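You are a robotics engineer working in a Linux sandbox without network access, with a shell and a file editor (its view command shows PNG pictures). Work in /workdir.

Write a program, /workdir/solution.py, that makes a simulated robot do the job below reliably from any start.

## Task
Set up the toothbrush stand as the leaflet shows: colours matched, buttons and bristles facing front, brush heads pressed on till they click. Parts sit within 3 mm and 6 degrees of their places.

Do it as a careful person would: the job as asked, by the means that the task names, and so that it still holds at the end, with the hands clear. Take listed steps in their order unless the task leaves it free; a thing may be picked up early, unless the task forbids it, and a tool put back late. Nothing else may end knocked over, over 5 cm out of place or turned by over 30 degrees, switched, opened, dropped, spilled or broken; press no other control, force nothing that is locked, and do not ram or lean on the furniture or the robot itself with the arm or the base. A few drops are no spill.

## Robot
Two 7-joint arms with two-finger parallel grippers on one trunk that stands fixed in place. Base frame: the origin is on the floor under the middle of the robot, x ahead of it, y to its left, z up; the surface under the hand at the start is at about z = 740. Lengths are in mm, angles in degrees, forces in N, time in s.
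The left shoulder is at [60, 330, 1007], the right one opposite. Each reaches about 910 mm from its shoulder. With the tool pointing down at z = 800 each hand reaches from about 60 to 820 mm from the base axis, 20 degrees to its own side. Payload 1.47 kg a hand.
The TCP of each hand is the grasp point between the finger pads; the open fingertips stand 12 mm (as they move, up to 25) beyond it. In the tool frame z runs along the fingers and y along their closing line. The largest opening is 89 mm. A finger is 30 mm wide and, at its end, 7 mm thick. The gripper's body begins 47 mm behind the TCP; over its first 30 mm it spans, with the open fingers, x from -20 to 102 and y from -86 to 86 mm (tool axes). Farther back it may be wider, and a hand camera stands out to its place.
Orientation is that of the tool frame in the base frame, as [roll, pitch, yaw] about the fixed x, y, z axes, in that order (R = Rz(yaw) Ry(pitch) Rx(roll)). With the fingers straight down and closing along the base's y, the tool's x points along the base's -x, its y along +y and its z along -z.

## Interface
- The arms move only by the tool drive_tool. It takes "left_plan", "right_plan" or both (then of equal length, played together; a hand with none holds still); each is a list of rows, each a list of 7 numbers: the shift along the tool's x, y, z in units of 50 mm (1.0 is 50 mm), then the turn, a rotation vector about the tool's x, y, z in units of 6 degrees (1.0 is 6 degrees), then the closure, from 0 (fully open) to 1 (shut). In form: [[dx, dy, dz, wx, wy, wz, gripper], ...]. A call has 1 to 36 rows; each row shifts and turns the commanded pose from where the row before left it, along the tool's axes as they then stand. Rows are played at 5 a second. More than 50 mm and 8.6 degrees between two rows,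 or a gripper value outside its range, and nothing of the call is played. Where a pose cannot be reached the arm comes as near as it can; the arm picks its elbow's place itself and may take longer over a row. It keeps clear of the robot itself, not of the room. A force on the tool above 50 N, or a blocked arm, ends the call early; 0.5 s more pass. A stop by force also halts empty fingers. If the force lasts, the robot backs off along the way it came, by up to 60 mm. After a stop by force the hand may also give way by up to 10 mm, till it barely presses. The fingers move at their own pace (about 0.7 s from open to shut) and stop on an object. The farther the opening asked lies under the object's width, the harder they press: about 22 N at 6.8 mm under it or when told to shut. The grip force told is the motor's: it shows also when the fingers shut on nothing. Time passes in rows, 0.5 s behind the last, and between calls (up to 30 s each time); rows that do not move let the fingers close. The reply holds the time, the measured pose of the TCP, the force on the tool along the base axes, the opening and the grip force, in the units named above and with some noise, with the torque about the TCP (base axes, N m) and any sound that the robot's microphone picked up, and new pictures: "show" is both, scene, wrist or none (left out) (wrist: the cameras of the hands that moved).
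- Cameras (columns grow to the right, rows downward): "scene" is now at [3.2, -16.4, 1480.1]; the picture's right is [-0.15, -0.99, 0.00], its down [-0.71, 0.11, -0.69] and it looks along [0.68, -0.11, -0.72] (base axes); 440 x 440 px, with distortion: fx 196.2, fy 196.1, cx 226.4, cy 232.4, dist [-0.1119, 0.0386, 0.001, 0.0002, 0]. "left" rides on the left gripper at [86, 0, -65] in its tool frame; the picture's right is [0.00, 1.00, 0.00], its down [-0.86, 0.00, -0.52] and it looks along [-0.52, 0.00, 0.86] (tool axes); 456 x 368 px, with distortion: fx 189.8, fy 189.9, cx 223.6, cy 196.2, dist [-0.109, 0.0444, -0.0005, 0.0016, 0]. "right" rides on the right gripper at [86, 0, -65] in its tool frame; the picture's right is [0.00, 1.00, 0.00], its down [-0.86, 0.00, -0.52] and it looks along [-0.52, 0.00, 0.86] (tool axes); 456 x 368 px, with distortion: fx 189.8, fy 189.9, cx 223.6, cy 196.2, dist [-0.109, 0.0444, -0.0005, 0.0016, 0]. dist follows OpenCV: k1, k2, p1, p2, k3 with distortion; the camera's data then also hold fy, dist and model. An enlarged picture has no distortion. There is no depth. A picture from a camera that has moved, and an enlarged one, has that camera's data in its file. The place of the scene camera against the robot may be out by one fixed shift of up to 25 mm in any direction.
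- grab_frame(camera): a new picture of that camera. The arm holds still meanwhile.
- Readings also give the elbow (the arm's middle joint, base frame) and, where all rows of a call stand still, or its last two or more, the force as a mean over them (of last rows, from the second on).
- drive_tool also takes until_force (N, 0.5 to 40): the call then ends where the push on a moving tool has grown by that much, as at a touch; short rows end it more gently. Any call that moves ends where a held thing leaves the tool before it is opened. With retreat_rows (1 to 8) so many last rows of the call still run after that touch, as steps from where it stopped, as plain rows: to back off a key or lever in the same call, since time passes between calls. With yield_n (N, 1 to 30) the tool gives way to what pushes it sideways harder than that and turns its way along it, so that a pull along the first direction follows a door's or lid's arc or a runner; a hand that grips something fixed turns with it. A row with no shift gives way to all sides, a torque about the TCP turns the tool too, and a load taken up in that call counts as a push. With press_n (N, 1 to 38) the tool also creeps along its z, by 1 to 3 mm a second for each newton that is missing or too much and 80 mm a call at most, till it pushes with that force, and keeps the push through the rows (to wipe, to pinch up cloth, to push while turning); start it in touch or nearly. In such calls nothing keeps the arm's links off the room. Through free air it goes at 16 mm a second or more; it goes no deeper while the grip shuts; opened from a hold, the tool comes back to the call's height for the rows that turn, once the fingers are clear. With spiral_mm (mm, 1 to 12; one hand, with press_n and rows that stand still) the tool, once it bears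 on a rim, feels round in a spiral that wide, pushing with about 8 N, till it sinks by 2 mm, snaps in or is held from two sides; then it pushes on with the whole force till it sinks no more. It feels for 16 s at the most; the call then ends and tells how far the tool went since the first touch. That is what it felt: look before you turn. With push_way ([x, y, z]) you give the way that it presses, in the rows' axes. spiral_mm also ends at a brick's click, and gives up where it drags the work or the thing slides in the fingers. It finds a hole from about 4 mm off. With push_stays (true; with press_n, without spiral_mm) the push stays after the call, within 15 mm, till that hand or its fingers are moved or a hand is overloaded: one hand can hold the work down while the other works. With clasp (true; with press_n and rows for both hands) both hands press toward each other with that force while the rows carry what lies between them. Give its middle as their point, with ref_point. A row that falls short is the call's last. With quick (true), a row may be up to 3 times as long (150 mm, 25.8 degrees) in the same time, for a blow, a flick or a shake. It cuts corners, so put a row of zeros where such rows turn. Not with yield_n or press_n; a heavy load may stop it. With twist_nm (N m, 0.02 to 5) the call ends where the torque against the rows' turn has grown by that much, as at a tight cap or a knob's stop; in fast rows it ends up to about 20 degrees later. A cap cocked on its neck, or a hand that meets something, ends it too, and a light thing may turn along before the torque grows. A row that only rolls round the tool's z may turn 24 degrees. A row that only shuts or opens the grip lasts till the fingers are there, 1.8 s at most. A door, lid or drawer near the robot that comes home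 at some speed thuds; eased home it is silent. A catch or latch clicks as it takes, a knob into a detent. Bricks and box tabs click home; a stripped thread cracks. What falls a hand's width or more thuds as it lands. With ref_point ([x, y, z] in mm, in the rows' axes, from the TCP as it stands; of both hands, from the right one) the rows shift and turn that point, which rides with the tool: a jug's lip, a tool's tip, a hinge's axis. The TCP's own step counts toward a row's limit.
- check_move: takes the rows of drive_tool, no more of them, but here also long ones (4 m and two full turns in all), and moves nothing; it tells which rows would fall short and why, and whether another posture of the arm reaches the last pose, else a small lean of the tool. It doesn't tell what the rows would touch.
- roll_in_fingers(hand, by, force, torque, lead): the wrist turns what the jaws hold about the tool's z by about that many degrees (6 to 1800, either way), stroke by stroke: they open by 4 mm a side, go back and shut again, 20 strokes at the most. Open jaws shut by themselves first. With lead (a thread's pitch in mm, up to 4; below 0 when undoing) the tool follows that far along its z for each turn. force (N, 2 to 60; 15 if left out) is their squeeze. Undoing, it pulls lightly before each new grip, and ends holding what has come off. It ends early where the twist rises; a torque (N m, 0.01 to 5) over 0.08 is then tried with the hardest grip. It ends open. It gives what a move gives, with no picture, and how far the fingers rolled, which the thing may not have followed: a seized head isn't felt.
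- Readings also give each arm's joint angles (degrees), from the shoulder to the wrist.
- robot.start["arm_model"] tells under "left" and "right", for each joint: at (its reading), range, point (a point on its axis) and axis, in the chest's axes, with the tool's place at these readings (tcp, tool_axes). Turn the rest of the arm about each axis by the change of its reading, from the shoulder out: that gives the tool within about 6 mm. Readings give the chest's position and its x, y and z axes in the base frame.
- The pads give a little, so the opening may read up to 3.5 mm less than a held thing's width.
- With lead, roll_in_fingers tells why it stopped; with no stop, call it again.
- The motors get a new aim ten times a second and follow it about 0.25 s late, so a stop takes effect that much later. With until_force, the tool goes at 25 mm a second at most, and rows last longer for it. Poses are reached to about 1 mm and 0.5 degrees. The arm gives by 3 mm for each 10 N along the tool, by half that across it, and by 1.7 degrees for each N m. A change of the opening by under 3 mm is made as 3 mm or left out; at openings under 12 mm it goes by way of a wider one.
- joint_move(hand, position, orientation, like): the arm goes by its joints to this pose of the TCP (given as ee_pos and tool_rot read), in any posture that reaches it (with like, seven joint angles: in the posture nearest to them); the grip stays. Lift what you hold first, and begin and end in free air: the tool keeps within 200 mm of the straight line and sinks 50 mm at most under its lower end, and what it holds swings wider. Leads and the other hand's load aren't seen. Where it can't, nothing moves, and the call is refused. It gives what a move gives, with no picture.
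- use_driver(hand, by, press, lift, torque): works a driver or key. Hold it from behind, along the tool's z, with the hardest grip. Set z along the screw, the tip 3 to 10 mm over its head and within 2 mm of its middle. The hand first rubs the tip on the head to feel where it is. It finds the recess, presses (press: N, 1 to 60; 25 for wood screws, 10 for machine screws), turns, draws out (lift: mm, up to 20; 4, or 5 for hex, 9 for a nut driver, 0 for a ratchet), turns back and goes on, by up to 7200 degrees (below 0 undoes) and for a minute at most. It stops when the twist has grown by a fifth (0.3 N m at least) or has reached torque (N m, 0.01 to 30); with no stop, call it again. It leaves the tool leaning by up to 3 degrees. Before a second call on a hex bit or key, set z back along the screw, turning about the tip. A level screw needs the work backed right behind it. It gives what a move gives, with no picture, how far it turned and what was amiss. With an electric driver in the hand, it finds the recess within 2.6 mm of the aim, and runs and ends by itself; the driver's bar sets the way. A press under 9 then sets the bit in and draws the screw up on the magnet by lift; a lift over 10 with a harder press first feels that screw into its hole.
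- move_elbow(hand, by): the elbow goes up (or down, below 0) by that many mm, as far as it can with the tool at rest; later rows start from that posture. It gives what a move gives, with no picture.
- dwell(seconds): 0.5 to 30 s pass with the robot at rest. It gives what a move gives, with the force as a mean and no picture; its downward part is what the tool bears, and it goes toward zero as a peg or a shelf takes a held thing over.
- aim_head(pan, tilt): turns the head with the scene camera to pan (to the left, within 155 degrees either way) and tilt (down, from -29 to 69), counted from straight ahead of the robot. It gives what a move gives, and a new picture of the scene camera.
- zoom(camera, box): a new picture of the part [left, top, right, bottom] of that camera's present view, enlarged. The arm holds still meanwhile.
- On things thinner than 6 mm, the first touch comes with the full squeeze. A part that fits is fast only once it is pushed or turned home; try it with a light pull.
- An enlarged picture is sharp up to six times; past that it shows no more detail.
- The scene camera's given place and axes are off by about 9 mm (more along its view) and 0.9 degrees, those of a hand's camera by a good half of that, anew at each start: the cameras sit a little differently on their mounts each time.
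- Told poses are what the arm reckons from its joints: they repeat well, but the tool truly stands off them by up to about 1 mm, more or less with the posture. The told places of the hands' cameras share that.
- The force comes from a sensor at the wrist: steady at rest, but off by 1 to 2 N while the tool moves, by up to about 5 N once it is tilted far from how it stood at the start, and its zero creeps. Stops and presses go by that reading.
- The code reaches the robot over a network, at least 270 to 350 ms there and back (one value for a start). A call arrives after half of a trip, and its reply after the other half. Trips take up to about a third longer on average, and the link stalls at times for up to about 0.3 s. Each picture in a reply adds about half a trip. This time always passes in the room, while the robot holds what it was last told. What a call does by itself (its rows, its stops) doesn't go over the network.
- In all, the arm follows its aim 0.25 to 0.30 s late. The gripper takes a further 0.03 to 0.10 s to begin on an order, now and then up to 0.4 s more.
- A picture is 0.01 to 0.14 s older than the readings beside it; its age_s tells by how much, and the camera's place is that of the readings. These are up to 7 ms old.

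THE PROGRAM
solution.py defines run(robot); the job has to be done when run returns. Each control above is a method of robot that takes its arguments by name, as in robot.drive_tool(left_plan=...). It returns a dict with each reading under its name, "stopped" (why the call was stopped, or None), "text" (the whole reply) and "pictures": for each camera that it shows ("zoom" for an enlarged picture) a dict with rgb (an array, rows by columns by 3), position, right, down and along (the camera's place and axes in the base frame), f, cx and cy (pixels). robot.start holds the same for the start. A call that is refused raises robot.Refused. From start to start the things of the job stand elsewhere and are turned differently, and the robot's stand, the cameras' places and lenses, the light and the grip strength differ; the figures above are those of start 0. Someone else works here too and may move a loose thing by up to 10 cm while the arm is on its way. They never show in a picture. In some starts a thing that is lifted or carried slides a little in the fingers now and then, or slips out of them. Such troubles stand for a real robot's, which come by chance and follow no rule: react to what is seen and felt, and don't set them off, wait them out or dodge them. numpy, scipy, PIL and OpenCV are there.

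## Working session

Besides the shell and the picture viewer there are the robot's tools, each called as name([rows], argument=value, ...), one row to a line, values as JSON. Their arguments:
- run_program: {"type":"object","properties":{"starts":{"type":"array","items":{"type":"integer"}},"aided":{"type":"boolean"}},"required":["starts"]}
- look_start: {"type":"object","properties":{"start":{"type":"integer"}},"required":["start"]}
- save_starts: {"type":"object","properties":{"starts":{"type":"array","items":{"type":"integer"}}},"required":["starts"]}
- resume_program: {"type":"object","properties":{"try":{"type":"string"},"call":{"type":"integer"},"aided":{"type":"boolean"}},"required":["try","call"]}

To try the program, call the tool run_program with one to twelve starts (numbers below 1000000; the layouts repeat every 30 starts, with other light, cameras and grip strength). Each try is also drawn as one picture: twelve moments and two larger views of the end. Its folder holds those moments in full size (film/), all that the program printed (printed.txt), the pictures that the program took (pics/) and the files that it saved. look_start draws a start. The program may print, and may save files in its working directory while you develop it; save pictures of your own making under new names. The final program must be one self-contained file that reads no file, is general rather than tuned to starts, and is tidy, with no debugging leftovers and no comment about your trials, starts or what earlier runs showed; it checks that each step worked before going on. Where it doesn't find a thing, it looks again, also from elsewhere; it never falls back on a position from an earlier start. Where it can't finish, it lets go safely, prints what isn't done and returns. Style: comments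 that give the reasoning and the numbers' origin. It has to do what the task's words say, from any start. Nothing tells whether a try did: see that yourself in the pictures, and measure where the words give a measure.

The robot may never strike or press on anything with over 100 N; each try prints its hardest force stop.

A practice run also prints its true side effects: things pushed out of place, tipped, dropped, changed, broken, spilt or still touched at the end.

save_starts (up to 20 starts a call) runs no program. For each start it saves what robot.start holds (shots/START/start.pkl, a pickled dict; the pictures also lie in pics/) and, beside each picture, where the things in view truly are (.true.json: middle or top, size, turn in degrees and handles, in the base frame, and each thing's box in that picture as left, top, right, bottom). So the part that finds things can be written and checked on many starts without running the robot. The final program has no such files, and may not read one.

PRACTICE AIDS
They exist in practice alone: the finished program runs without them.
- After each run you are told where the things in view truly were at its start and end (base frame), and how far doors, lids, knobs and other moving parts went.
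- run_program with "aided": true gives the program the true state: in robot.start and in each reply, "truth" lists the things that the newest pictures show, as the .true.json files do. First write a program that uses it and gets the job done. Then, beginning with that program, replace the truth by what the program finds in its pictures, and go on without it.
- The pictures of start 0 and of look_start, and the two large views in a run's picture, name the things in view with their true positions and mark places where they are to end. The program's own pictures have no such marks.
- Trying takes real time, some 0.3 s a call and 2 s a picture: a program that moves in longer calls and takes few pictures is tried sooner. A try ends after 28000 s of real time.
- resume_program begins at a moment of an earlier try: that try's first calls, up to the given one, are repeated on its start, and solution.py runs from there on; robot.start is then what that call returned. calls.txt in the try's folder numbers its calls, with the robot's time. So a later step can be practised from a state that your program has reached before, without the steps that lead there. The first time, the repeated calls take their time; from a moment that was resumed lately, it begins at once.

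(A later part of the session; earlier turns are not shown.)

```bash
cd /workdir; ls; wc -l src/*.py
```

```text
build.py
dev
edit.py
montage.py
pics
resume.py
runs
shots
solution.py
src
start0
tmp
   94 src/a_geom.py
  115 src/b_shapes.py
  173 src/c_arm.py
  258 src/d_vision.py
  238 src/e_parts.py
  174 src/f_scene.py
  153 src/g_find.py
  342 src/h_job.py
    6 src/i_run.py
 1553 total
```

```bash
cd /workdir; cat src/a_geom.py src/b_shapes.py src/c_arm.py
```

```text
"""Sets up the toothbrush stand in the leaflet's order: drip pan; tube, timer and
beaker; handles; name rings; brush heads; hoods.

Each hand first calibrates its camera on the stand. Every part is then found by fitting
its outline to pictures, gripped, measured again in the fingers just over its place, set
in under a force limit and checked in a new picture. A part that is not where it was is
searched for, and one that has fallen over is stood up first.

Lengths are in mm, angles in degrees. Poses are 4x4 matrices. The stand's frame and each
part's frame have z up and x toward the back, so "facing front" is a yaw of zero.
"""
import functools
import heapq

import cv2
import numpy as np
from scipy.ndimage import gaussian_filter1d
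from scipy.spatial import ConvexHull
from scipy.spatial.transform import Rotation

UP = np.array([0.0, 0.0, 1.0])


class Setback(Exception):
    """A step did not work; the part is looked for afresh and tried again."""


class Lost(Exception):
    """A part cannot be found."""


# ---------------------------------------------------------------- poses

def shift(x=0.0, y=0.0, z=0.0):
    pose = np.eye(4)
    pose[:3, 3] = x, y, z
    return pose


def turn(x=0.0, y=0.0, z=0.0):
    """The turn by a rotation vector in degrees."""
    pose = np.eye(4)
    pose[:3, :3] = Rotation.from_rotvec([x, y, z], degrees=True).as_matrix()
    return pose


def nudge(six):
    return shift(*six[:3]) @ turn(*six[3:])


def inverse(pose):
    return np.linalg.inv(pose)


def carry(pose, points):
    return np.asarray(points, float) @ pose[:3, :3].T + pose[:3, 3]


def rotation_of(pose):
    return Rotation.from_matrix(pose[:3, :3]).as_rotvec(degrees=True)


def placed_at(pose, point):
    out = pose.copy()
    out[:3, 3] = point
    return out


def yaw_of(pose):
    """The heading of the y axis, which stays level in upright parts and in grasps."""
    return np.degrees(np.arctan2(-pose[0, 1], pose[1, 1]))


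def lean_of(pose):
    return np.degrees(np.arccos(np.clip(pose[2, 2], -1, 1)))


def wrap(angle, period=360.0):
    return (angle + period / 2) % period - period / 2


def norm(vector):
    return np.linalg.norm(vector, axis=-1)


def ramp(value, low, high):
    return np.clip((value - low) / (high - low), 0, 1)


def facing(yaw, tilt=0.0):
    """A tool orientation with a level closing line. At yaw 0 the camera is on the robot's
    side; a positive tilt lowers the camera and points the fingers away from it."""
    return turn(z=yaw) @ turn(y=180 - tilt)


# ---------------------------------------------------------------- shapes

# Heights of the surfaces over the floor, and all sizes below, are measured in pictures.
TABLE, TRAY, PEDESTAL, STAND_TOP = 740.0, 744.0, 751.0, 781.0
HOLE_DEPTH = 18.0


class Piece:
    """A convex solid of one colour. Without a colour it has no outline worth seeking."""

    def __init__(self, colour, points):
        self.colour, self.points = colour, np.array(points, float)
        self.faces = np.unique(ConvexHull(self.points).equations.round(5), axis=0)
        self.middle = (self.points.min(0) + self.points.max(0)) / 2
        self.radius = norm(self.points - self.middle).max()

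    def entry(self, eye, rays):
        """Where each ray from the eye enters, in lengths of that ray; inf for a miss."""
        out = np.full(len(rays), np.inf)
        ahead = self.middle - eye
        near = (rays @ ahead) ** 2 > (ahead @ ahead - self.radius ** 2) * (rays ** 2).sum(1)
        if not near.any():
            return out
        rate = rays[near] @ self.faces[:, :3].T + 1e-12
        reach = -(self.faces[:, :3] @ eye + self.faces[:, 3]) / rate
        enter = np.where(rate < 0, reach, 0).max(1)
        leave = np.where(rate > 0, reach, np.inf).min(1)
        out[near] = np.where(enter < leave, enter, np.inf)
        return out

    def skin(self, pitch):
        """Points on the surface, about a pitch apart."""
        low, high = self.points.min(0), self.points.max(0)
        counts = np.ceil((high - low) / pitch).astype(int) + 1
        grid = np.stack(np.meshgrid(*map(np.linspace, low, high, counts)), -1).reshape(-1, 3)
        gaps = grid @ self.faces[:, :3].T + self.faces[:, 3]
        gap = gaps.max(1, keepdims=True)
        return (grid - gap * self.faces[gaps.argmax(1), :3])[np.abs(gap[:, 0]) < pitch / 2]


def oval(z, depth, width, x=0.0, y=0.0):
    angles = np.linspace(0, 2 * np.pi, 40, endpoint=False)
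    return np.c_[x + depth * np.cos(angles), y + width * np.sin(angles), np.full(40, z)]


def lathe(colour, *profile, x=0.0, y=0.0):
    """A round piece through (height, radius) pairs."""
    return Piece(colour, np.vstack([oval(z, r, r, x, y) for z, r in profile]))


def box(colour, xs, ys, zs):
    return Piece(colour, [(x, y, z) for x in xs for y in ys for z in zs])


HANDLE_HOLES = {"blue": 72.0, "pink": 0.0, "green": -72.0}       # y, on the line x = 0
TUBE_HOLE, TIMER_HOLE, BOSS = (64.0, 86.0), (64.0, 26.0), (64.0, -54.0)


def stand_top():
    """What is seen on the stand, as wafers laid on one another. The origin is the mouth of
    the pink hole."""
    pieces = [box("pale", (-30, 98), (-115, 115), (-0.1, 0))]
    for colour, y in HANDLE_HOLES.items():
        pieces += [lathe(colour, (0, 18.6), (0.02, 18.6), y=y),
                   lathe("pale", (0, 15.6), (0.04, 15.6), y=y)]
    for (x, y), r in ((TUBE_HOLE, 14.25), (TIMER_HOLE, 12.35)):
        pieces.append(lathe("any", (0, r), (0.02, r), x=x, y=y))
    return pieces + [lathe(None, (0, 23.5), (9, 23.5), x=BOSS[0], y=BOSS[1])]


STAND_BODY = box(None, (-30, 98), (-115, 115), (TABLE - STAND_TOP, -0.2))
LEAFLET = box(None, (155, 300), (-240, 240), (TABLE - STAND_TOP, 260))


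def pan_shape():
    return [box("teal", (0, 60), (-95, 95), (0, 12.5)), box("teal", (-22, 0), (-9, 9), (0, 14))]


def tube_shape():
    ovals = [oval(*section) for section in ((18, 14.2, 13.7), (32, 14, 15.2), (55, 12, 16.5), (80, 8.2, 18),
                                            (102, 3.6, 19.4), (125, 1, 20.5))]
    body = [Piece("pale", np.vstack(part)) for part in (ovals[:4], ovals[3:5], ovals[4:])]
    return body + [lathe("red", (0, 13.6), (18, 13.6))]


def timer_shape():
    return [lathe("purple", (66, 11.9), (84.5, 11.9), (86, 10.4)),
            lathe("purple", (0, 10.4), (1.5, 11.9), (21, 11.9)), lathe(None, (21, 11), (66, 11))]


def beaker_shape():
    return [lathe("orange", (0, 28.8), (73, 24.5), (75, 22.9))]


def handle_shape(colour):
    panel = [(x, side * y, z) for side in (-1, 1) for x, y, zs in ((-11.9, 5.4, (49, 100)), (-13.9, 4.5, (50, 99)))
             for z in zs]
    return [lathe(colour, (0, 12), (2, 13), (104.5, 13), (130, 9.55)), Piece("white", panel),
            lathe("white", (130, 3.9), (135, 3.9)), lathe("any", (135, 2.1), (152, 2.1), (154, 1.5))]


def ring_shape(colour):
    return [lathe(colour, (0, 9.4), (4.5, 9.4), (5, 8.9))]


def head_shape():
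    tufts = [box(colour, (-11, -1.9), (-4.45, 4.45), zs) for colour, zs in
             (("pale", (52, 58.3)), ("any", (58.3, 64.7)), ("pale", (64.7, 70.5)))]
    return [lathe("pale", (0, 7.4), (20, 6.3), (38, 2.9)), lathe("pale", (38, 2.9), (52, 2.9)),
            box("pale", (-1.9, 2.2), (-5.25, 5.25), (51.5, 71.8))] + tufts


def hood_shape(colour):
    return [box(colour, (-9.3, 9.3), (-8.05, 8.05), (0, 24.8))]

# ---------------------------------------------------------------- arms

FULL_OPENING = 88.7
CAMERA_PLACE = (86.0, 0.0, -65.0)                    # in the tool frame, as specified


def finger_reach(opening):
    """How far the fingertips stand beyond the TCP: they swing on 55 mm links, from the
    specified 12 mm when open to 25 mm at an opening of 18 mm."""
    return np.sqrt(55.0 ** 2 - (opening / 2 - 9.0) ** 2) - 30.0


def finger_pieces(opening):
    """Both fingers: 30 mm wide, 7 mm thick at the tip and 14 mm from just behind it."""
    inner, tip = opening / 2, finger_reach(opening)
    section = [(inner, tip), (inner + 7, tip), (inner + 14, tip - 9), (inner + 14, -47), (inner, -47)]
    return [Piece(None, [(x, side * y, z) for x in (-15, 15) for y, z in section]) for side in (-1, 1)]


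# The rest of the hand, as the other hand's camera shows it: palm, camera, the box across
# from it, and wrist.
HAND = [Piece(None, [(i * x, j * y, z) for i in (-1, 1) for j in (-1, 1)
                     for x, y, z in ((20, 52, -47), (38, 55, -160))]),
        box(None, (70, 108), (-17, 17), (-105, -60)), box(None, (30, 85), (-8, 8), (-130, -85)),
        box(None, (-58, -30), (-16, 16), (-127, -75)), lathe(None, (-160, 42), (-220, 75), (-320, 85))]


@functools.lru_cache
def hand_pieces(opening):
    """The whole hand, with the links that swing out from the knuckles as it opens."""
    knuckle, elbow = finger_reach(opening) - 38, 54 + 0.37 * opening
    section = [(opening / 2 + 14, knuckle), (elbow, knuckle - 27), (elbow, -78), (opening / 2, -78)]
    links = [Piece(None, [(x, side * y, z) for x in (-15, 15) for y, z in section]) for side in (-1, 1)]
    return finger_pieces(opening) + links + HAND


class Arm:
    def __init__(self, robot, side):
        self.robot, self.side = robot, side
        self.sign = 1 if side == "left" else -1
        self.shoulder = np.array([60.0, 330.0 * self.sign, 1007.0])
        self.park = shift(350, 450 * self.sign, 1080) @ facing(60 * self.sign)
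        self.lens = robot.start["pictures"][side]
        self.mount = np.eye(4)        # the true camera in the frame of the told one
        self.bias = np.eye(4)         # corrects this arm's reckoning so that both arms agree
        self.closure = 0.0
        self.load = self.held = None  # the part in the fingers and its pose in the tool frame
        self.heard = ""
        self.read(robot.start)
        self.aim = self.tool.copy()   # our estimate of the commanded pose

    def read(self, reply):
        self.tool = shift(*reply[self.side + "_ee_pos"])
        angles = reply[self.side + "_tool_rot"]
        self.tool[:3, :3] = Rotation.from_euler("xyz", angles, degrees=True).as_matrix()
        self.tool = self.bias @ self.tool
        self.opening = reply[self.side + "_gripper_width"]
        self.force = np.array(reply[self.side + "_force"])
        self.joints = np.array(reply[self.side + "_joint angles"])

    def stretch(self, pose):
        """Shoulder-to-wrist distance that a tool pose needs at least. By the arm model the
        wrist lies 247 mm behind the TCP and 76 mm off its axis; 649 mm is a straight arm."""
        x, y, z = carry(inverse(pose), self.shoulder)
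        return np.hypot(np.hypot(x, y) - 76, z + 247)

    def roll(self, pose):
        """The camera's angle about the tool's axis, counted from the shoulder's side. The
        last joint cannot take the camera under the forearm, which is at 0 and 360; a
        lowered elbow gives some room below 0."""
        x, y, _ = carry(inverse(pose), self.shoulder)
        return (self.sign * np.degrees(np.arctan2(y, x)) + 25) % 360 - 25

    def strain(self, pose):
        """Zero for a pose well within reach, rising toward the limits, and inf beyond."""
        stretch, roll = self.stretch(pose), self.roll(pose)
        if not 215 < stretch < 632 or not -5 < roll < 325:
            return np.inf
        return 2 * ramp(stretch, 590, 632) + 2 * ramp(abs(roll - 160), 130, 165)

    def path(self, start, goal, step):
        """Poses along a straight line, turning the way round that the last joint allows."""
        spin = wrap(yaw_of(goal) - yaw_of(start))
        rest = rotation_of(inverse(turn(z=spin) @ start) @ goal)

        def at(share, spin):
            point = start[:3, 3] + share * (goal[:3, 3] - start[:3, 3])
            return placed_at(turn(z=share * spin) @ start @ turn(*share * rest), point)

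        if abs(spin) > 25:
            rolls = np.unwrap([self.roll(at(s, spin)) for s in np.linspace(0, 1, 13)], period=360)
            spin += 360 * self.sign * round((self.roll(goal) - rolls[-1]) / 360)
        length = norm(goal[:3, 3] - start[:3, 3])
        count = int(np.ceil(max(length / step, (abs(spin) + norm(rest)) / 8, 1)))
        return [at(k / count, spin) for k in range(1, count + 1)]

    def rows(self, poses, start):
        rows = []
        for pose in poses:
            change = inverse(start) @ pose
            rows.append([*change[:3, 3] / 50, *rotation_of(change) / 6, self.closure])
            start = pose
        return [[float(value) for value in row] for row in rows]

    def drive(self, rows, **options):
        reply = self.robot.drive_tool(**{self.side + "_plan": rows}, **options)
        self.read(reply)
        self.heard += "".join(line for line in reply["text"].split("\n") if "heard" in line)
        return reply["stopped"]

    def poses(self, goals, step):
        poses = [self.aim]
        for goal in goals:
            poses += self.path(poses[-1], goal, step)
        return poses

    def can_follow(self, *goals):
        poses = self.poses(goals, 40.0)
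        poses = poses[::-(len(poses) // 35 + 1)][::-1]
        reply = self.robot.check_move(**{self.side + "_plan": self.rows(poses, self.aim)})
        return "fall short" not in reply["text"]

    def move(self, *goals, step=40.0, trust=0.4, **options):
        """Goes through the goals at so many mm a row and returns why it was stopped, if it
        was. The arm settles up to 1 mm off its command, differently each time, so only the
        share `trust` of a miss is taken into our estimate of the command."""
        poses = self.poses(goals, step)
        for first in range(0, len(poses) - 1, 36):
            stopped = self.drive(self.rows(poses[first + 1:first + 37], poses[first]), **options)
            if stopped:
                self.aim = self.tool.copy()
                return stopped
        miss = inverse(poses[-1]) @ self.tool
        if norm(miss[:3, 3]) > 8 or norm(rotation_of(miss)) > 5:
            self.aim = self.tool.copy()
            return "the arm fell short"
        self.aim = poses[-1] @ shift(*trust * miss[:3, 3]) @ turn(*min(trust, 0.3) * rotation_of(miss))
        return None

    def straighten(self):
        """At the parking place, takes the posture with the elbow up and the last joint on
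        the side of its limit that roll() assumes. The arm's own choice drifts from it."""
        angles = Rotation.from_matrix(self.park[:3, :3]).as_euler("xyz", degrees=True)
        self.read(self.robot.joint_move(hand=self.side, position=self.park[:3, 3].tolist(),
                                        orientation=angles.tolist(), like=[5, -38, -22, 130, -12, 85, -130]))
        self.aim = self.tool.copy()

    def grip(self, opening):
        self.closure = float(np.clip(1 - opening / FULL_OPENING, 0, 1))
        self.drive([[0.0] * 6 + [self.closure]] * 2)

    def look(self, points=None, margin=0.0):
        """An enlarged picture of the points with a margin in mm, or of the whole field."""
        lens = self.lens
        size = np.array(lens["rgb"].shape[1::-1], float)
        low, high = np.zeros(2), size
        if points is not None:
            camera = self.tool @ shift(*CAMERA_PLACE) @ turn(y=-31.2) @ turn(z=90) @ self.mount
            seen = carry(inverse(camera), points)
            depth = np.maximum(seen[:, 2:], 30)
            flat = np.vstack([(seen[:, :2] - margin) / depth, (seen[:, :2] + margin) / depth])
            flat = np.clip(flat, -1.4, 1.4)
            square = (flat ** 2).sum(1, keepdims=True)
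            bent = flat * (1 + lens["dist"][0] * square + lens["dist"][1] * square ** 2)
            pixels = bent * lens["f"] + [lens["cx"], lens["cy"]]
            # Past six times, an enlargement shows no more detail.
            half = np.clip(np.ptp(pixels, axis=0) / 2, size / 12, size / 2)
            middle = np.clip((pixels.min(0) + pixels.max(0)) / 2, half, size - half)
            low, high = np.maximum(middle - half, 0), np.minimum(middle + half, size)
        reply = self.robot.zoom(camera=self.side, box=[float(v) for v in (*low, *high)])
        return View(reply["pictures"]["zoom"], self)
```

resume_program(try="015_start3", call=290, aided=true)

```text
start 3: the program ran to its end; ended at 827 s after 174 calls; force stops 0; side effects: none; picture: runs/016_start3/film.png
truly, at the start (base frame, mm): toothbrush handle middle [515.0, 405.0, 821.0], turned -115.0 degrees; name ring middle [315.0, 325.0, 754.0], turned -90.0 degrees; bristle hood middle [400.0, 433.0, 756.0], turned 51.0 degrees; toothbrush handle middle [515.0, 325.0, 821.0], turned -75.0 degrees; name ring middle [315.0, 485.0, 754.0], turned -90.0 degrees; bristle hood middle [377.0, 325.0, 756.0], turned -90.0 degrees; toothbrush handle middle [515.0, 485.0, 821.0], turned -60.0 degrees; name ring middle [315.0, 405.0, 754.0], turned -90.0 degrees; bristle hood middle [377.0, 485.0, 756.0], turned -90.0 degrees; drip pan middle [334.0, -175.0, 751.0], turned -90.0 degrees; mint paste tube middle [485.0, -95.0, 806.0], turned -90.0 degrees; sand timer middle [409.0, -195.0, 787.0], turned -112.0 degrees; rinsing beaker middle [485.0, -245.0, 782.0], turned -90.0 degrees; click-on brush head middle [443.0, 485.0, 780.0], turned -90.0 degrees; click-on brush head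 middle [443.0, 405.0, 780.0], turned -90.0 degrees; click-on brush head middle [443.0, 325.0, 780.0], turned -90.0 degrees
truly, at the end (base frame, mm): toothbrush handle middle [425.0, 186.0, 840.0], turned -110.0 degrees; name ring middle [425.0, 187.0, 896.0], turned -133.0 degrees; bristle hood middle [323.0, 165.0, 752.0], turned 90.0 degrees; toothbrush handle middle [426.0, 115.0, 840.0], turned -105.0 degrees; name ring middle [426.0, 115.0, 896.0], turned -163.0 degrees; bristle hood middle [321.0, 66.0, 752.0], turned -90.0 degrees; toothbrush handle middle [425.0, 43.0, 840.0], turned -101.0 degrees; name ring middle [425.0, 43.0, 896.0], turned -155.0 degrees; bristle hood middle [291.0, 115.0, 752.0], turned -90.0 degrees; drip pan middle [416.0, 115.0, 753.0], turned -91.0 degrees; mint paste tube middle [490.0, 201.0, 826.0], turned -89.0 degrees; sand timer middle [490.0, 141.0, 806.0], turned -76.0 degrees; rinsing beaker middle [490.0, 61.0, 819.0], turned -60.0 degrees; click-on brush head middle [423.0, 187.0, 934.0], turned -109.0 degrees; click-on brush head middle [424.0, 116.0, 934.0], turned -103.0 degrees; click-on brush head middle [423.0, 43.0, 934.0], turned -98.0 degrees
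green handle's brush head: the arm fell short
pink handle's brush head: the arm fell short
blue handle's brush head: the arm fell short
green hood: it does not go in
pink hood: it does not go in
blue hood: it does not go in
```

```bash
cd /workdir; cat src/d_vision.py src/e_parts.py
```

```text
# ---------------------------------------------------------------- vision

# Each colour's hue, the half width of its hues, and the saturations between which it comes
# to count. The table's saturation stays under 0.2. The trays' hue is 27 and their saturation
# about 0.4, which the beaker exceeds even where it mirrors the white stand.
COLOURS = {"pink": (348, 18, 0.2, 0.32), "blue": (222, 18, 0.2, 0.32), "green": (105, 32, 0.2, 0.32),
           "teal": (164, 22, 0.2, 0.32), "purple": (295, 30, 0.15, 0.3), "orange": (21, 8, 0.4, 0.75),
           "red": (5, 12, 0.35, 0.5)}


def sample(image, pixels):
    pixels = np.asarray(pixels, np.float32)
    flat = pixels.reshape(-1, 1, 2)
    # cv2.remap takes under 32768 rows at a time.
    out = [cv2.remap(image, flat[k:k + 30000], None, cv2.INTER_LINEAR, borderMode=cv2.BORDER_REPLICATE)
           for k in range(0, len(flat), 30000)]
    return np.concatenate(out).reshape(pixels.shape[:-1] + image.shape[2:])


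class View:
    """A picture of a hand's camera, with the place it was taken from."""

    def __init__(self, picture, arm):
        self.arm, self.tool = arm, arm.tool.copy()
        self.fingers = hand_pieces(round(arm.opening))[:5]           # with their links and the palm
        self.f, self.centre = picture["f"], np.array([picture["cx"], picture["cy"]])
        u, _, vt = np.linalg.svd(np.array([picture[k] for k in ("right", "down", "along")]).T)
        self.told = shift(*picture["position"])
        self.told[:3, :3] = u @ vt
        self.told = arm.bias @ self.told
        self.rgb = cv2.GaussianBlur(picture["rgb"].astype(np.float32) / 255, (0, 0), 0.8)
        self.size = np.array(self.rgb.shape[1::-1])
        self.tone = np.log(self.rgb + 0.1)       # so that edges count alike in light and shade
        self.hsv = cv2.cvtColor(self.rgb, cv2.COLOR_RGB2HSV)
        self.maps = {}

    @property
    def camera(self):
        return self.told @ self.arm.mount

    def likeness(self, colour):
        """For each pixel, from 0 to 1, how much it looks like the colour."""
        if colour not in self.maps:
            hue, saturation, value = np.moveaxis(self.hsv, 2, 0)
            if colour == "any":
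                like = np.full_like(hue, 0.5)
            elif colour in ("pale", "white"):        # white plastic, in light or shade
                like = ramp(saturation, 0.5, 0.35) * ramp(value, 0.1, 0.2)
            elif colour == "bright":     # lit white: much more blue light than table or tray
                blue = self.rgb[..., 2]
                like = self.likeness("pale") * ramp(blue / np.median(blue), 1.1, 1.5)
            elif colour == "near red":   # within 14 mm of red, at the distance of a survey
                like = cv2.dilate(self.likeness("red"), np.ones((int(28 * self.f / 330),) * 2))
            else:
                middle, spread, faint, full = COLOURS[colour]
                like = ramp(np.abs(wrap(hue - middle)), spread + 8, spread) * ramp(saturation, faint, full)
                like *= ramp(value, 0.05, 0.1)
            self.maps[colour] = like.astype(np.float32)
        return self.maps[colour]

    def pixels(self, points, pose=None):
        """Where points appear; pose takes them to the camera, by default from the base."""
        seen = carry(inverse(self.camera) if pose is None else pose, points)
        return seen[..., :2] / np.maximum(seen[..., 2:], 1) * self.f + self.centre

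    def shows(self, pixels, border=3):
        return ((pixels > border) & (pixels < self.size - 1 - border)).all(-1)

    def hidden(self, points, others):
        """Whether the fingers or other things lie between the camera and the points."""
        out = np.zeros(len(points), bool)
        for pieces, pose in [(self.fingers, self.tool)] + list(others):
            local = inverse(pose)
            eye = carry(local, self.camera[:3, 3])
            rays = carry(local, points) - eye
            for piece in pieces:
                out |= piece.entry(eye, rays) < 0.995
        return out

    def contrast(self, pixels, step, colours):
        """How well an outline at these pixels parts its colours from what is a step beyond."""
        inner, outer = pixels - step, pixels + step
        strength = norm(sample(self.tone, inner) - sample(self.tone, outer))
        return strength / (strength + 0.15) * self.colour_fit(inner, outer, colours)

    def colour_fit(self, inner, outer, colours):
        out = np.zeros(inner.shape[:-1])
        for colour in set(colours):
            like, own = self.likeness(colour), colours == colour
            if colour == "pale":         # the table is pale too, but darker
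                same = ramp((sample(self.tone, inner[own]) - sample(self.tone, outer[own]))[..., 2], 0.1, 0)
            else:
                same = sample(like, outer[own])
            out[own] = (0.1 + 0.9 * sample(like, inner[own])) * (1 - 0.6 * same)
        return out


class Outline:
    """The points of a shape that make its visible edges in a view, with the edges' outward
    normals in the picture, their colours and the pixels per mm there."""

    def __init__(self, pieces, pose, view, others=(), pitch=1.5):
        local = inverse(view.camera) @ pose
        pieces = [piece for piece in pieces if piece.colour]
        points, normals, colours = [np.zeros((0, 3))], [np.zeros((0, 2))], []
        for piece in pieces:
            if carry(local, piece.points)[:, 2].min() < 10:
                continue
            flat = view.pixels(piece.points, local).astype(np.float32)
            loop = cv2.convexHull(flat, returnPoints=False)[:, 0]
            loop = np.append(loop, loop[0])
            sides = np.diff(flat[loop], axis=0)
            run = np.append(0, np.cumsum(norm(sides)))
            gap = max(3.0, pitch * view.f / carry(local, piece.middle)[2])
            at = np.arange(gap / 2, run[-1], gap)
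            side = sides[np.searchsorted(run, at) - 1]
            points.append(np.stack([np.interp(at, run, axis) for axis in piece.points[loop].T], 1))
            normals.append(side[:, ::-1] * [1, -1] / norm(side)[:, None])
            colours += [piece.colour] * len(at)
        points, normals, colours = np.vstack(points), np.vstack(normals), np.array(colours, object)

        # An edge shows unless, just outside it, the shape is nearer or has the same colour.
        depth = carry(local, points)[:, 2]
        eye = inverse(local)[:3, 3]
        rays = points + 0.4 * normals @ local[:2, :3] - eye
        entries = np.array([piece.entry(eye, rays) for piece in pieces])
        beyond = np.array([piece.colour for piece in pieces], object)[entries.argmin(0)]
        first = entries.min(0)
        keep = np.isinf(first) | ((first > 1 - 1.0 / depth) & (beyond != colours))
        self.whole = keep.sum()
        keep &= view.shows(view.pixels(points, local))
        keep &= ~view.hidden(carry(pose, points + 0.8 * normals @ local[:2, :3]), others)
        self.points, self.normals, self.colours = points[keep], normals[keep], colours[keep]
        self.scale = view.f / depth[keep]
        self.local, self.view = local, view

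    def edges(self, reach):
        """The four likeliest edges within reach of each point: offsets in mm and scores."""
        view, count = self.view, len(self.points)
        span = np.ceil(min(reach * self.scale.max(), 60) + 3)
        steps = np.arange(-span, span + 0.1, 0.5)
        pixels = view.pixels(self.points, self.local)[:, None]
        normals = self.normals[:, None]
        line = pixels + steps[:, None] * normals
        tangent = normals[..., ::-1] * [1, -1]
        # Edges lie where the light itself, not its logarithm, changes fastest.
        profile = sum(sample(view.rgb, line + k * tangent) for k in (-1.5, 0, 1.5)) / 3
        slope = norm(gaussian_filter1d(profile, 1.6, axis=1, order=1, mode="nearest"))
        before, here, after = slope[:, :-2], slope[:, 1:-1], slope[:, 2:]
        peaks = (here > before) & (here >= after) & view.shows(line[:, 1:-1], 1)
        score = peaks * view.contrast(line[:, 1:-1], 2.5 * normals, self.colours)
        score *= here / (here + 0.004)
        offset = steps[1:-1] + 0.25 * (before - after) / np.minimum(before - 2 * here + after, -1e-9)
        best = np.arange(count)[:, None], np.argsort(-score, axis=1)[:, :4]
        return np.where(peaks, offset, 0)[best] / self.scale[:, None], score[best]


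def adjust(pieces, views, place, spreads, reach, others=(), pitch=1.5, worth=15):
    """Finds the parameters for which the shape's outline lies on the pictures' edges.
    place(parameters, view) is the shape's pose as that view's camera has it; the spreads
    say how far each parameter may be from zero. Edges first attract from `reach` mm away,
    then from ever nearer. Neighbouring points err alike, so a view counts as only `worth`
    of them. Also returns the share of the outline that has found an edge."""
    spreads = np.array(spreads, float)
    values = np.zeros(len(spreads))
    found = 0.0
    for pull in np.geomspace(reach, 0.35, max(2, int(np.log2(reach / 0.35) + 1.5))):
        slopes, offsets, scores, blurs, whole = [], [], [], [], 0
        for view in views:
            outline = Outline(pieces, place(values, view), view, others, pitch)
            whole += outline.whole
            if len(outline.points) < 4:
                continue
            to_camera = inverse(view.camera)
            start = view.pixels(outline.points, outline.local)
            moved = [view.pixels(outline.points, to_camera @ place(values + 0.01 * unit, view)) - start
                     for unit in np.eye(len(values))]
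            slopes.append((np.array(moved) * outline.normals).sum(-1).T / 0.01 / outline.scale[:, None])
            offset, score = outline.edges(2.5 * pull)
            offsets.append(offset)
            scores.append(score)
            blurs.append(0.6 / outline.scale)
        if not slopes:
            return values, 0.0
        slope, offset, score, blur = map(np.concatenate, (slopes, offsets, scores, blurs))
        change = np.zeros(len(values))
        width = np.hypot(pull, blur)
        for _ in range(6):
            share = score * np.exp(-0.5 * ((offset - (slope @ change)[:, None]) / width[:, None]) ** 2)
            total = share.sum(1)
            target = (share * offset).sum(1) / (total + 1e-9)
            weight = total / (total + 0.1) / width ** 2 * min(1, worth * len(slopes) / len(slope))
            change = np.linalg.solve((slope.T * weight) @ slope + np.diag(spreads ** -2.0),
                                     (slope.T * weight) @ target - values / spreads ** 2)
        values = values + change
        near = np.abs(offset - (slope @ change)[:, None]) < 1.5 * width[:, None]
        found = ramp((score * near).max(1), 0.06, 0.2).sum() / max(len(score), 0.25 * whole, 15)
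    return values, found


def fit(pieces, pose, views, spreads, reach, others=(), about=None):
    """The pose near a guess that fits the views, and how well. The spreads are along and
    about the axes of the frame `about`, by default level ones through the shape's origin."""
    about = shift(*pose[:3, 3]) if about is None else about
    rest = inverse(about) @ pose
    values, found = adjust(pieces, views, lambda six, _: about @ nudge(six) @ rest, spreads, reach, others)
    return about @ nudge(values) @ rest, found


def match(pieces, pose, offsets, views, slack, others=()):
    """How well the outline fits the views, to within `slack` mm, at each offset from a pose."""
    total, count, whole = np.zeros(len(offsets)), 0, 0
    for view in views:
        outline = Outline(pieces, pose, view, others, pitch=2 * slack)
        whole += outline.whole
        if len(outline.points):
            pixels = view.pixels(carry(pose, outline.points)[:, None] + offsets)
            step = (outline.normals * np.maximum(slack * outline.scale, 1.5)[:, None])[:, None]
            total += (view.contrast(pixels, step, outline.colours) * view.shows(pixels)).sum(0)
            count += len(pixels)
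    return total / max(count, 0.4 * whole, 1)


def level_grid(xs, ys, pitch):
    xs, ys = (np.arange(low, high + pitch / 2, pitch) for low, high in (xs, ys))
    return np.stack(np.meshgrid(xs, ys, [0.0]), -1).reshape(-1, 3)


def showing(colour, points, views, others):
    """Whether points have a colour in at least half of the views that see them."""
    votes = np.array([view.shows(pixels) & (sample(view.likeness(colour), pixels) > 0.3)
                      for view in views for pixels in [view.pixels(points)]])
    some = np.flatnonzero(votes.any(0))
    seen = np.array([view.shows(view.pixels(points[some])) & ~view.hidden(points[some], others) for view in views])
    return some[(votes[:, some] & seen).sum(0) >= np.maximum(seen.sum(0) / 2, 1)]


def search(pieces, keys, rests, places, views, others=(), slack=2.0):
    """Candidate poses of a shape, best first. Each resting pose is tried at each of the
    level places where its key points, (colour, point) pairs, show their colours."""
    results, by_height = [], {}
    for rest in rests:
        x, y, z = carry(rest, keys[0][1])
        if round(z) not in by_height:
            by_height[round(z)] = places[showing(keys[0][0], places + z * UP, views, others)]
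        left = by_height[round(z)] - [x, y, 0]
        for colour, point in keys[1:]:
            if len(left):
                left = left[showing(colour, left + carry(rest, point), views, others)]
        # The outline hardly changes within a cell, so it is worked out once for each.
        cells, index = np.unique(np.round(left / 50), axis=0, return_inverse=True)
        for k in range(len(cells)):
            group = left[index.ravel() == k]
            middle = group.mean(0)
            scores = match(pieces, shift(*middle) @ rest, group - middle, views, slack, others)
            results.append((scores.max(), shift(*group[scores.argmax()]) @ rest))
    return [pose for _, pose in sorted(results, key=lambda result: -result[0])]

# ---------------------------------------------------------------- parts

class Part:
    """A part's shape, how it is gripped, where it belongs and where it was last seen."""

    keys = ()            # (colour, point) pairs that show in any picture of the part
    period = 360         # the turn after which it looks the same; 0 for a round part
    alike = 360          # the turn after which it is in its place again
    lookalikes = ()      # turns after which its outline is nearly the same
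    rests = ()           # when it lies: (roll about its axis, rise of that axis) pairs
    contact = (0, 0, 0)  # where the fingers take it
    waist = 0.0          # how far up its axis they take it when it has fallen
    bite = 10.0          # how far the fingertips reach past that point
    width = 0.0          # what the opening reads when it is held
    leeway = 14.0        # how much wider the fingers open to go round it
    grips = {}           # the tool's headings relative to it, each with a cost
    way = -UP            # the direction in which it goes home, in the stand's frame
    travel = HOLE_DEPTH  # how far it goes from the first possible touch
    push = 4.0           # the force at which that move ends
    excess = 2.5         # how far past its place it is sent, so that it surely bears
    slack = 7.0          # stopped within this of its place, it is past the rim
    play = 0.4           # how far it can shift sideways in its place
    tries = ((0, 0, 0), (0, 0, 0))#, (0.7, 0, 0), (-0.7, 0, 0), (0, 0.7, 0), (0, -0.7, 0))  # aims, if it is stopped
    socketed = False     # on its tray, a socket may hide its foot
    side = 1             # the side of the stand on which to look for it first

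    def __init__(self, name, pieces, home, base=None, host=None):
        self.name, self.pieces = name, pieces
        self.home = home         # in the stand's frame
        self.base = base         # the part that must be in place before it
        self.host = host         # the part that it goes over
        self.pose = None
        self.sure = False        # it was at that pose when last looked at
        self.faced = False       # its heading is settled
        self.done = False
        self.upset = False       # it has fallen, so it may be either way up
        self.points = np.vstack([piece.points for piece in pieces])
        self.cloud = np.vstack([piece.skin(4.0) for piece in pieces])
        self.height = self.points[:, 2].max()
        self.middle = (self.points.min(0) + self.points.max(0)) / 2

    def headings(self, step):
        return np.arange(0, self.period or 1, step)

    def standing(self, step=20):
        """Upright poses over the origin, on a surface at height zero."""
        return [turn(z=yaw) for yaw in self.headings(step)]

    def fallen(self):
        """The other poses in which it can come to rest. Longer parts need finer turns."""
        step = 360 / np.ceil(np.pi * self.height / 8)
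        poses = [turn(z=yaw) @ turn(y=90 - rise) @ turn(z=roll)
                 for roll, rise in self.rests for yaw in np.arange(0, 360, step)]
        return [self.grounded(pose) for pose in poses]

    def grounded(self, pose):
        """The pose moved so that the middle is over the origin and the lowest point at zero."""
        x, y, _ = carry(pose, self.middle)
        return shift(-x, -y, -carry(pose, self.points)[:, 2].min()) @ pose

    def face(self, views, others):
        """Settles the heading, where fitting alone could stop at a wrong one. Returns False
        if the views do not tell."""
        poses = [fit(self.pieces, self.pose @ turn(z=yaw), views, (2, 2, 1, 0.1, 0.1, 15), 2, others)[0]
                 for yaw in self.lookalikes]
        self.pose = max(poses, key=lambda pose: match(self.pieces, pose, np.zeros((1, 3)), views, 0.5, others)[0],
                        default=self.pose)
        return True

    def end_up(self, views, others):
        """Settles what the outline leaves open about which end is the top."""
        return True

    def flip(self):
        self.pose = self.pose @ shift(z=self.height) @ turn(x=180)

    def patch(self, view, points, normal, others):
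        """The pixels of those surface points that face the camera and are not hidden."""
        points, normal = carry(self.pose, points), self.pose[:3, :3] @ normal
        sight = view.camera[:3, 3] - points
        pixels = view.pixels(points)
        return pixels[(sight @ normal > 0.3 * norm(sight)) & view.shows(pixels) & ~view.hidden(points, others)]


ANY_GRIP = {yaw: 0.0 for yaw in range(0, 360, 15)}


class Pan(Part):
    keys = (("teal", (30, 60, 5)), ("teal", (30, -60, 5)))
    contact, bite, width = (-17.5, 0, 8), 5.5, 18.1      # the tab; the fingers clear the wall
    grips = {0: 0.0, 180: 3.0}
    way, travel, push, excess, slack = np.array([1.0, 0.0, 0.0]), 63.0, 4.0, 0.7, 2.0
    # The slot is 1.2 mm higher and 2.6 mm wider than the pan.
    tries = [(0, y, z) for y in (0, 0.8, -0.8) for z in (0.4, -0.3, 1.1, -1.0)]
    side = -1

    def standing(self, step=4):
        return super().standing(step)


class Tube(Part):
    keys = (("near red", (0, 0, 15)), ("pale", (0, 0, 110)))
    period, rests, socketed, side = 180, ((0, -7),), True, -1
    contact, waist, width, leeway = (0, 0, 96), 45, 13.4, 22.0
    grips = {90: 0.0, 270: 0.0}                          # flat faces, which fixes its heading

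    def face(self, views, others):
        """The label is on the front only; its print makes that face uneven in tone."""
        ys, zs = (grid.ravel() for grid in np.meshgrid(np.arange(-9, 9.1), np.arange(50, 95.1)))
        votes = []
        for side in (-1, 1):
            points = np.c_[side * np.interp(zs, (55, 90), (11, 6)), ys, zs]
            for view in views:
                pixels = self.patch(view, points, np.array([side, 0, 0.12]), others)
                if len(pixels) > 0.7 * len(points):
                    tone = view.tone[..., 1]
                    print_share = np.mean(sample(cv2.GaussianBlur(tone, (0, 0), 4) - tone, pixels) > 0.06)
                    votes.append(-side * np.clip(print_share - 0.06, -0.06, 0.1))
        if sum(votes) < -0.03 or (sum(votes) < 0 and not self.faced):
            self.pose = self.pose @ turn(z=180)
        return abs(sum(votes)) > 0.03


class Timer(Part):
    keys = (("purple", (0, 0, 76)), ("purple", (0, 0, 16)))
    period, rests, socketed, side = 0, ((0, 0),), True, -1
    contact, waist, bite, width = (0, 0, 76), 70, 9.0, 23.8
    grips = ANY_GRIP

    def end_up(self, views, others):
        """The reddish sand is in the lower bulb."""
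        redness = 0.0
        for view in views:
            for z, sign in ((26, 1), (60, -1)):
                tone = sample(view.tone, view.pixels(carry(self.pose, oval(z, 2, 2)))).mean(0)
                redness += sign * (tone[0] - tone[1])
        if redness < 0:
            self.flip()
        return True


class Beaker(Part):
    keys = (("orange", (0, 0, 20)), ("orange", (0, 0, 60)))
    period, rests, side = 0, ((0, -3),), -1
    contact, waist, width, leeway = (0, 0, 55), 45, 52.0, 18.0
    grips = ANY_GRIP
    travel, slack, play = 9.0, 4.5, 1.0

    def fallen(self):
        return super().fallen() + [self.grounded(turn(x=180))]


class Handle(Part):
    rests, socketed = ((0, 0),), True
    contact, waist, width = (0, 0, 101), 90, 26.0        # the palm then clears the shaft
    # Within 35 degrees of front or back the pads miss the button. From the front, the
    # camera can check the heading in the hand.
    grips = {side + yaw: side / 120 + abs(yaw) / 60 for side in (0, 180) for yaw in range(-30, 31, 10)}

    def __init__(self, colour):
        home = shift(0, HANDLE_HOLES[colour], -HOLE_DEPTH)
        super().__init__(colour + " handle", handle_shape(colour), home)
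        self.keys = ((colour, (0, 0, 115)), (colour, (0, 0, 25)))

    def standing(self, step=90):
        return super().standing(step)

    def face(self, views, others):
        """Turns the pose to where the white panel is, or else to the side not yet seen."""
        angles = np.arange(0, 360, 5)
        total, count = np.zeros(len(angles)), np.zeros(len(angles))
        for k, angle in enumerate(angles):
            normal = turn(z=angle)[:3, :3] @ [-1, 0, 0]
            for view in views:
                pixels = self.patch(view, 13.5 * normal + np.outer(np.arange(50, 78, 3), UP), normal, others)
                if len(pixels):
                    total[k] += (1 - sample(view.likeness(self.pieces[0].colour), pixels)).sum()
                    count[k] += len(pixels)
        white = gaussian_filter1d((total + 0.3) / (count + 1), 3, mode="wrap")
        if white.max() > 0.55 or not self.faced:
            self.pose = self.pose @ turn(z=angles[white.argmax()])
        return white.max() > 0.55


class Ring(Part):
    period = 0
    contact, bite, width, leeway = (0, 0, 2.5), 2.5, 17.3, 16.0
    grips = ANY_GRIP
    travel, push, slack = 24.0, 3.0, 2.5

    def __init__(self, colour, handle):
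        super().__init__(colour + " name ring", ring_shape(colour), handle.home @ shift(z=130), handle, handle)
        self.keys = ((colour, (6.8, 0, 5)), (colour, (-6.8, 0, 5)))

    def fallen(self):
        return [self.grounded(turn(z=yaw) @ turn(y=lean)) for yaw in range(0, 360, 30) for lean in (35, 90)]


class Head(Part):
    keys = (("bright", (0, 0, 69)), ("pale", (0, 0, 15)))
    lookalikes = range(0, 360, 45)
    rests = ((0, -3), (90, -1), (180, 3), (270, -1))
    waist = 20
    contact, bite, width = (-2, 0, 60), 12.0, 10.8       # across the plate, which fixes its heading
    grips = {180: 0.0, 0: 2.0}       # from the back, the white head shows against the table
    travel, push, slack = 19.0, 3.0, 2.5

    def __init__(self, colour, ring):
        super().__init__(colour + " handle's brush head", head_shape(), ring.home @ shift(z=5), ring, ring.host)

    def standing(self, step=60):
        return super().standing(step)


class Hood(Part):
    period, alike, lookalikes, rests = 180, 180, (0, 90), ((0, 0), (90, 0))
    contact, waist, bite, width = (0, 0, 16), 14, 8.0, 16.3
    grips = {180: 0.0, 0: 0.5, 90: 1.0, 270: 1.0}
    travel, push, play = 23.0, 3.0, 1.0

    def __init__(self, colour, head):
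        super().__init__(colour + " hood", hood_shape(colour), head.home @ shift(-4.5, 0, 48.5), head, head)
        self.keys = ((colour, (0, 0, 12)),)


def all_parts():
    """In the leaflet's order. Of each three, the one farthest from the left arm comes first."""
    parts = [Pan("drip pan", pan_shape(), shift(-30, 0, 746.3 - STAND_TOP)),
             Tube("paste tube", tube_shape(), shift(*TUBE_HOLE, -HOLE_DEPTH)),
             Timer("sand timer", timer_shape(), shift(*TIMER_HOLE, -HOLE_DEPTH)),
             Beaker("beaker", beaker_shape(), shift(*BOSS))]
    colours = ("green", "pink", "blue")
    parts += [Handle(colour) for colour in colours]
    for kind in (Ring, Head, Hood):
        parts += [kind(colour, base) for colour, base in zip(colours, parts[-3:])]
    return parts
```

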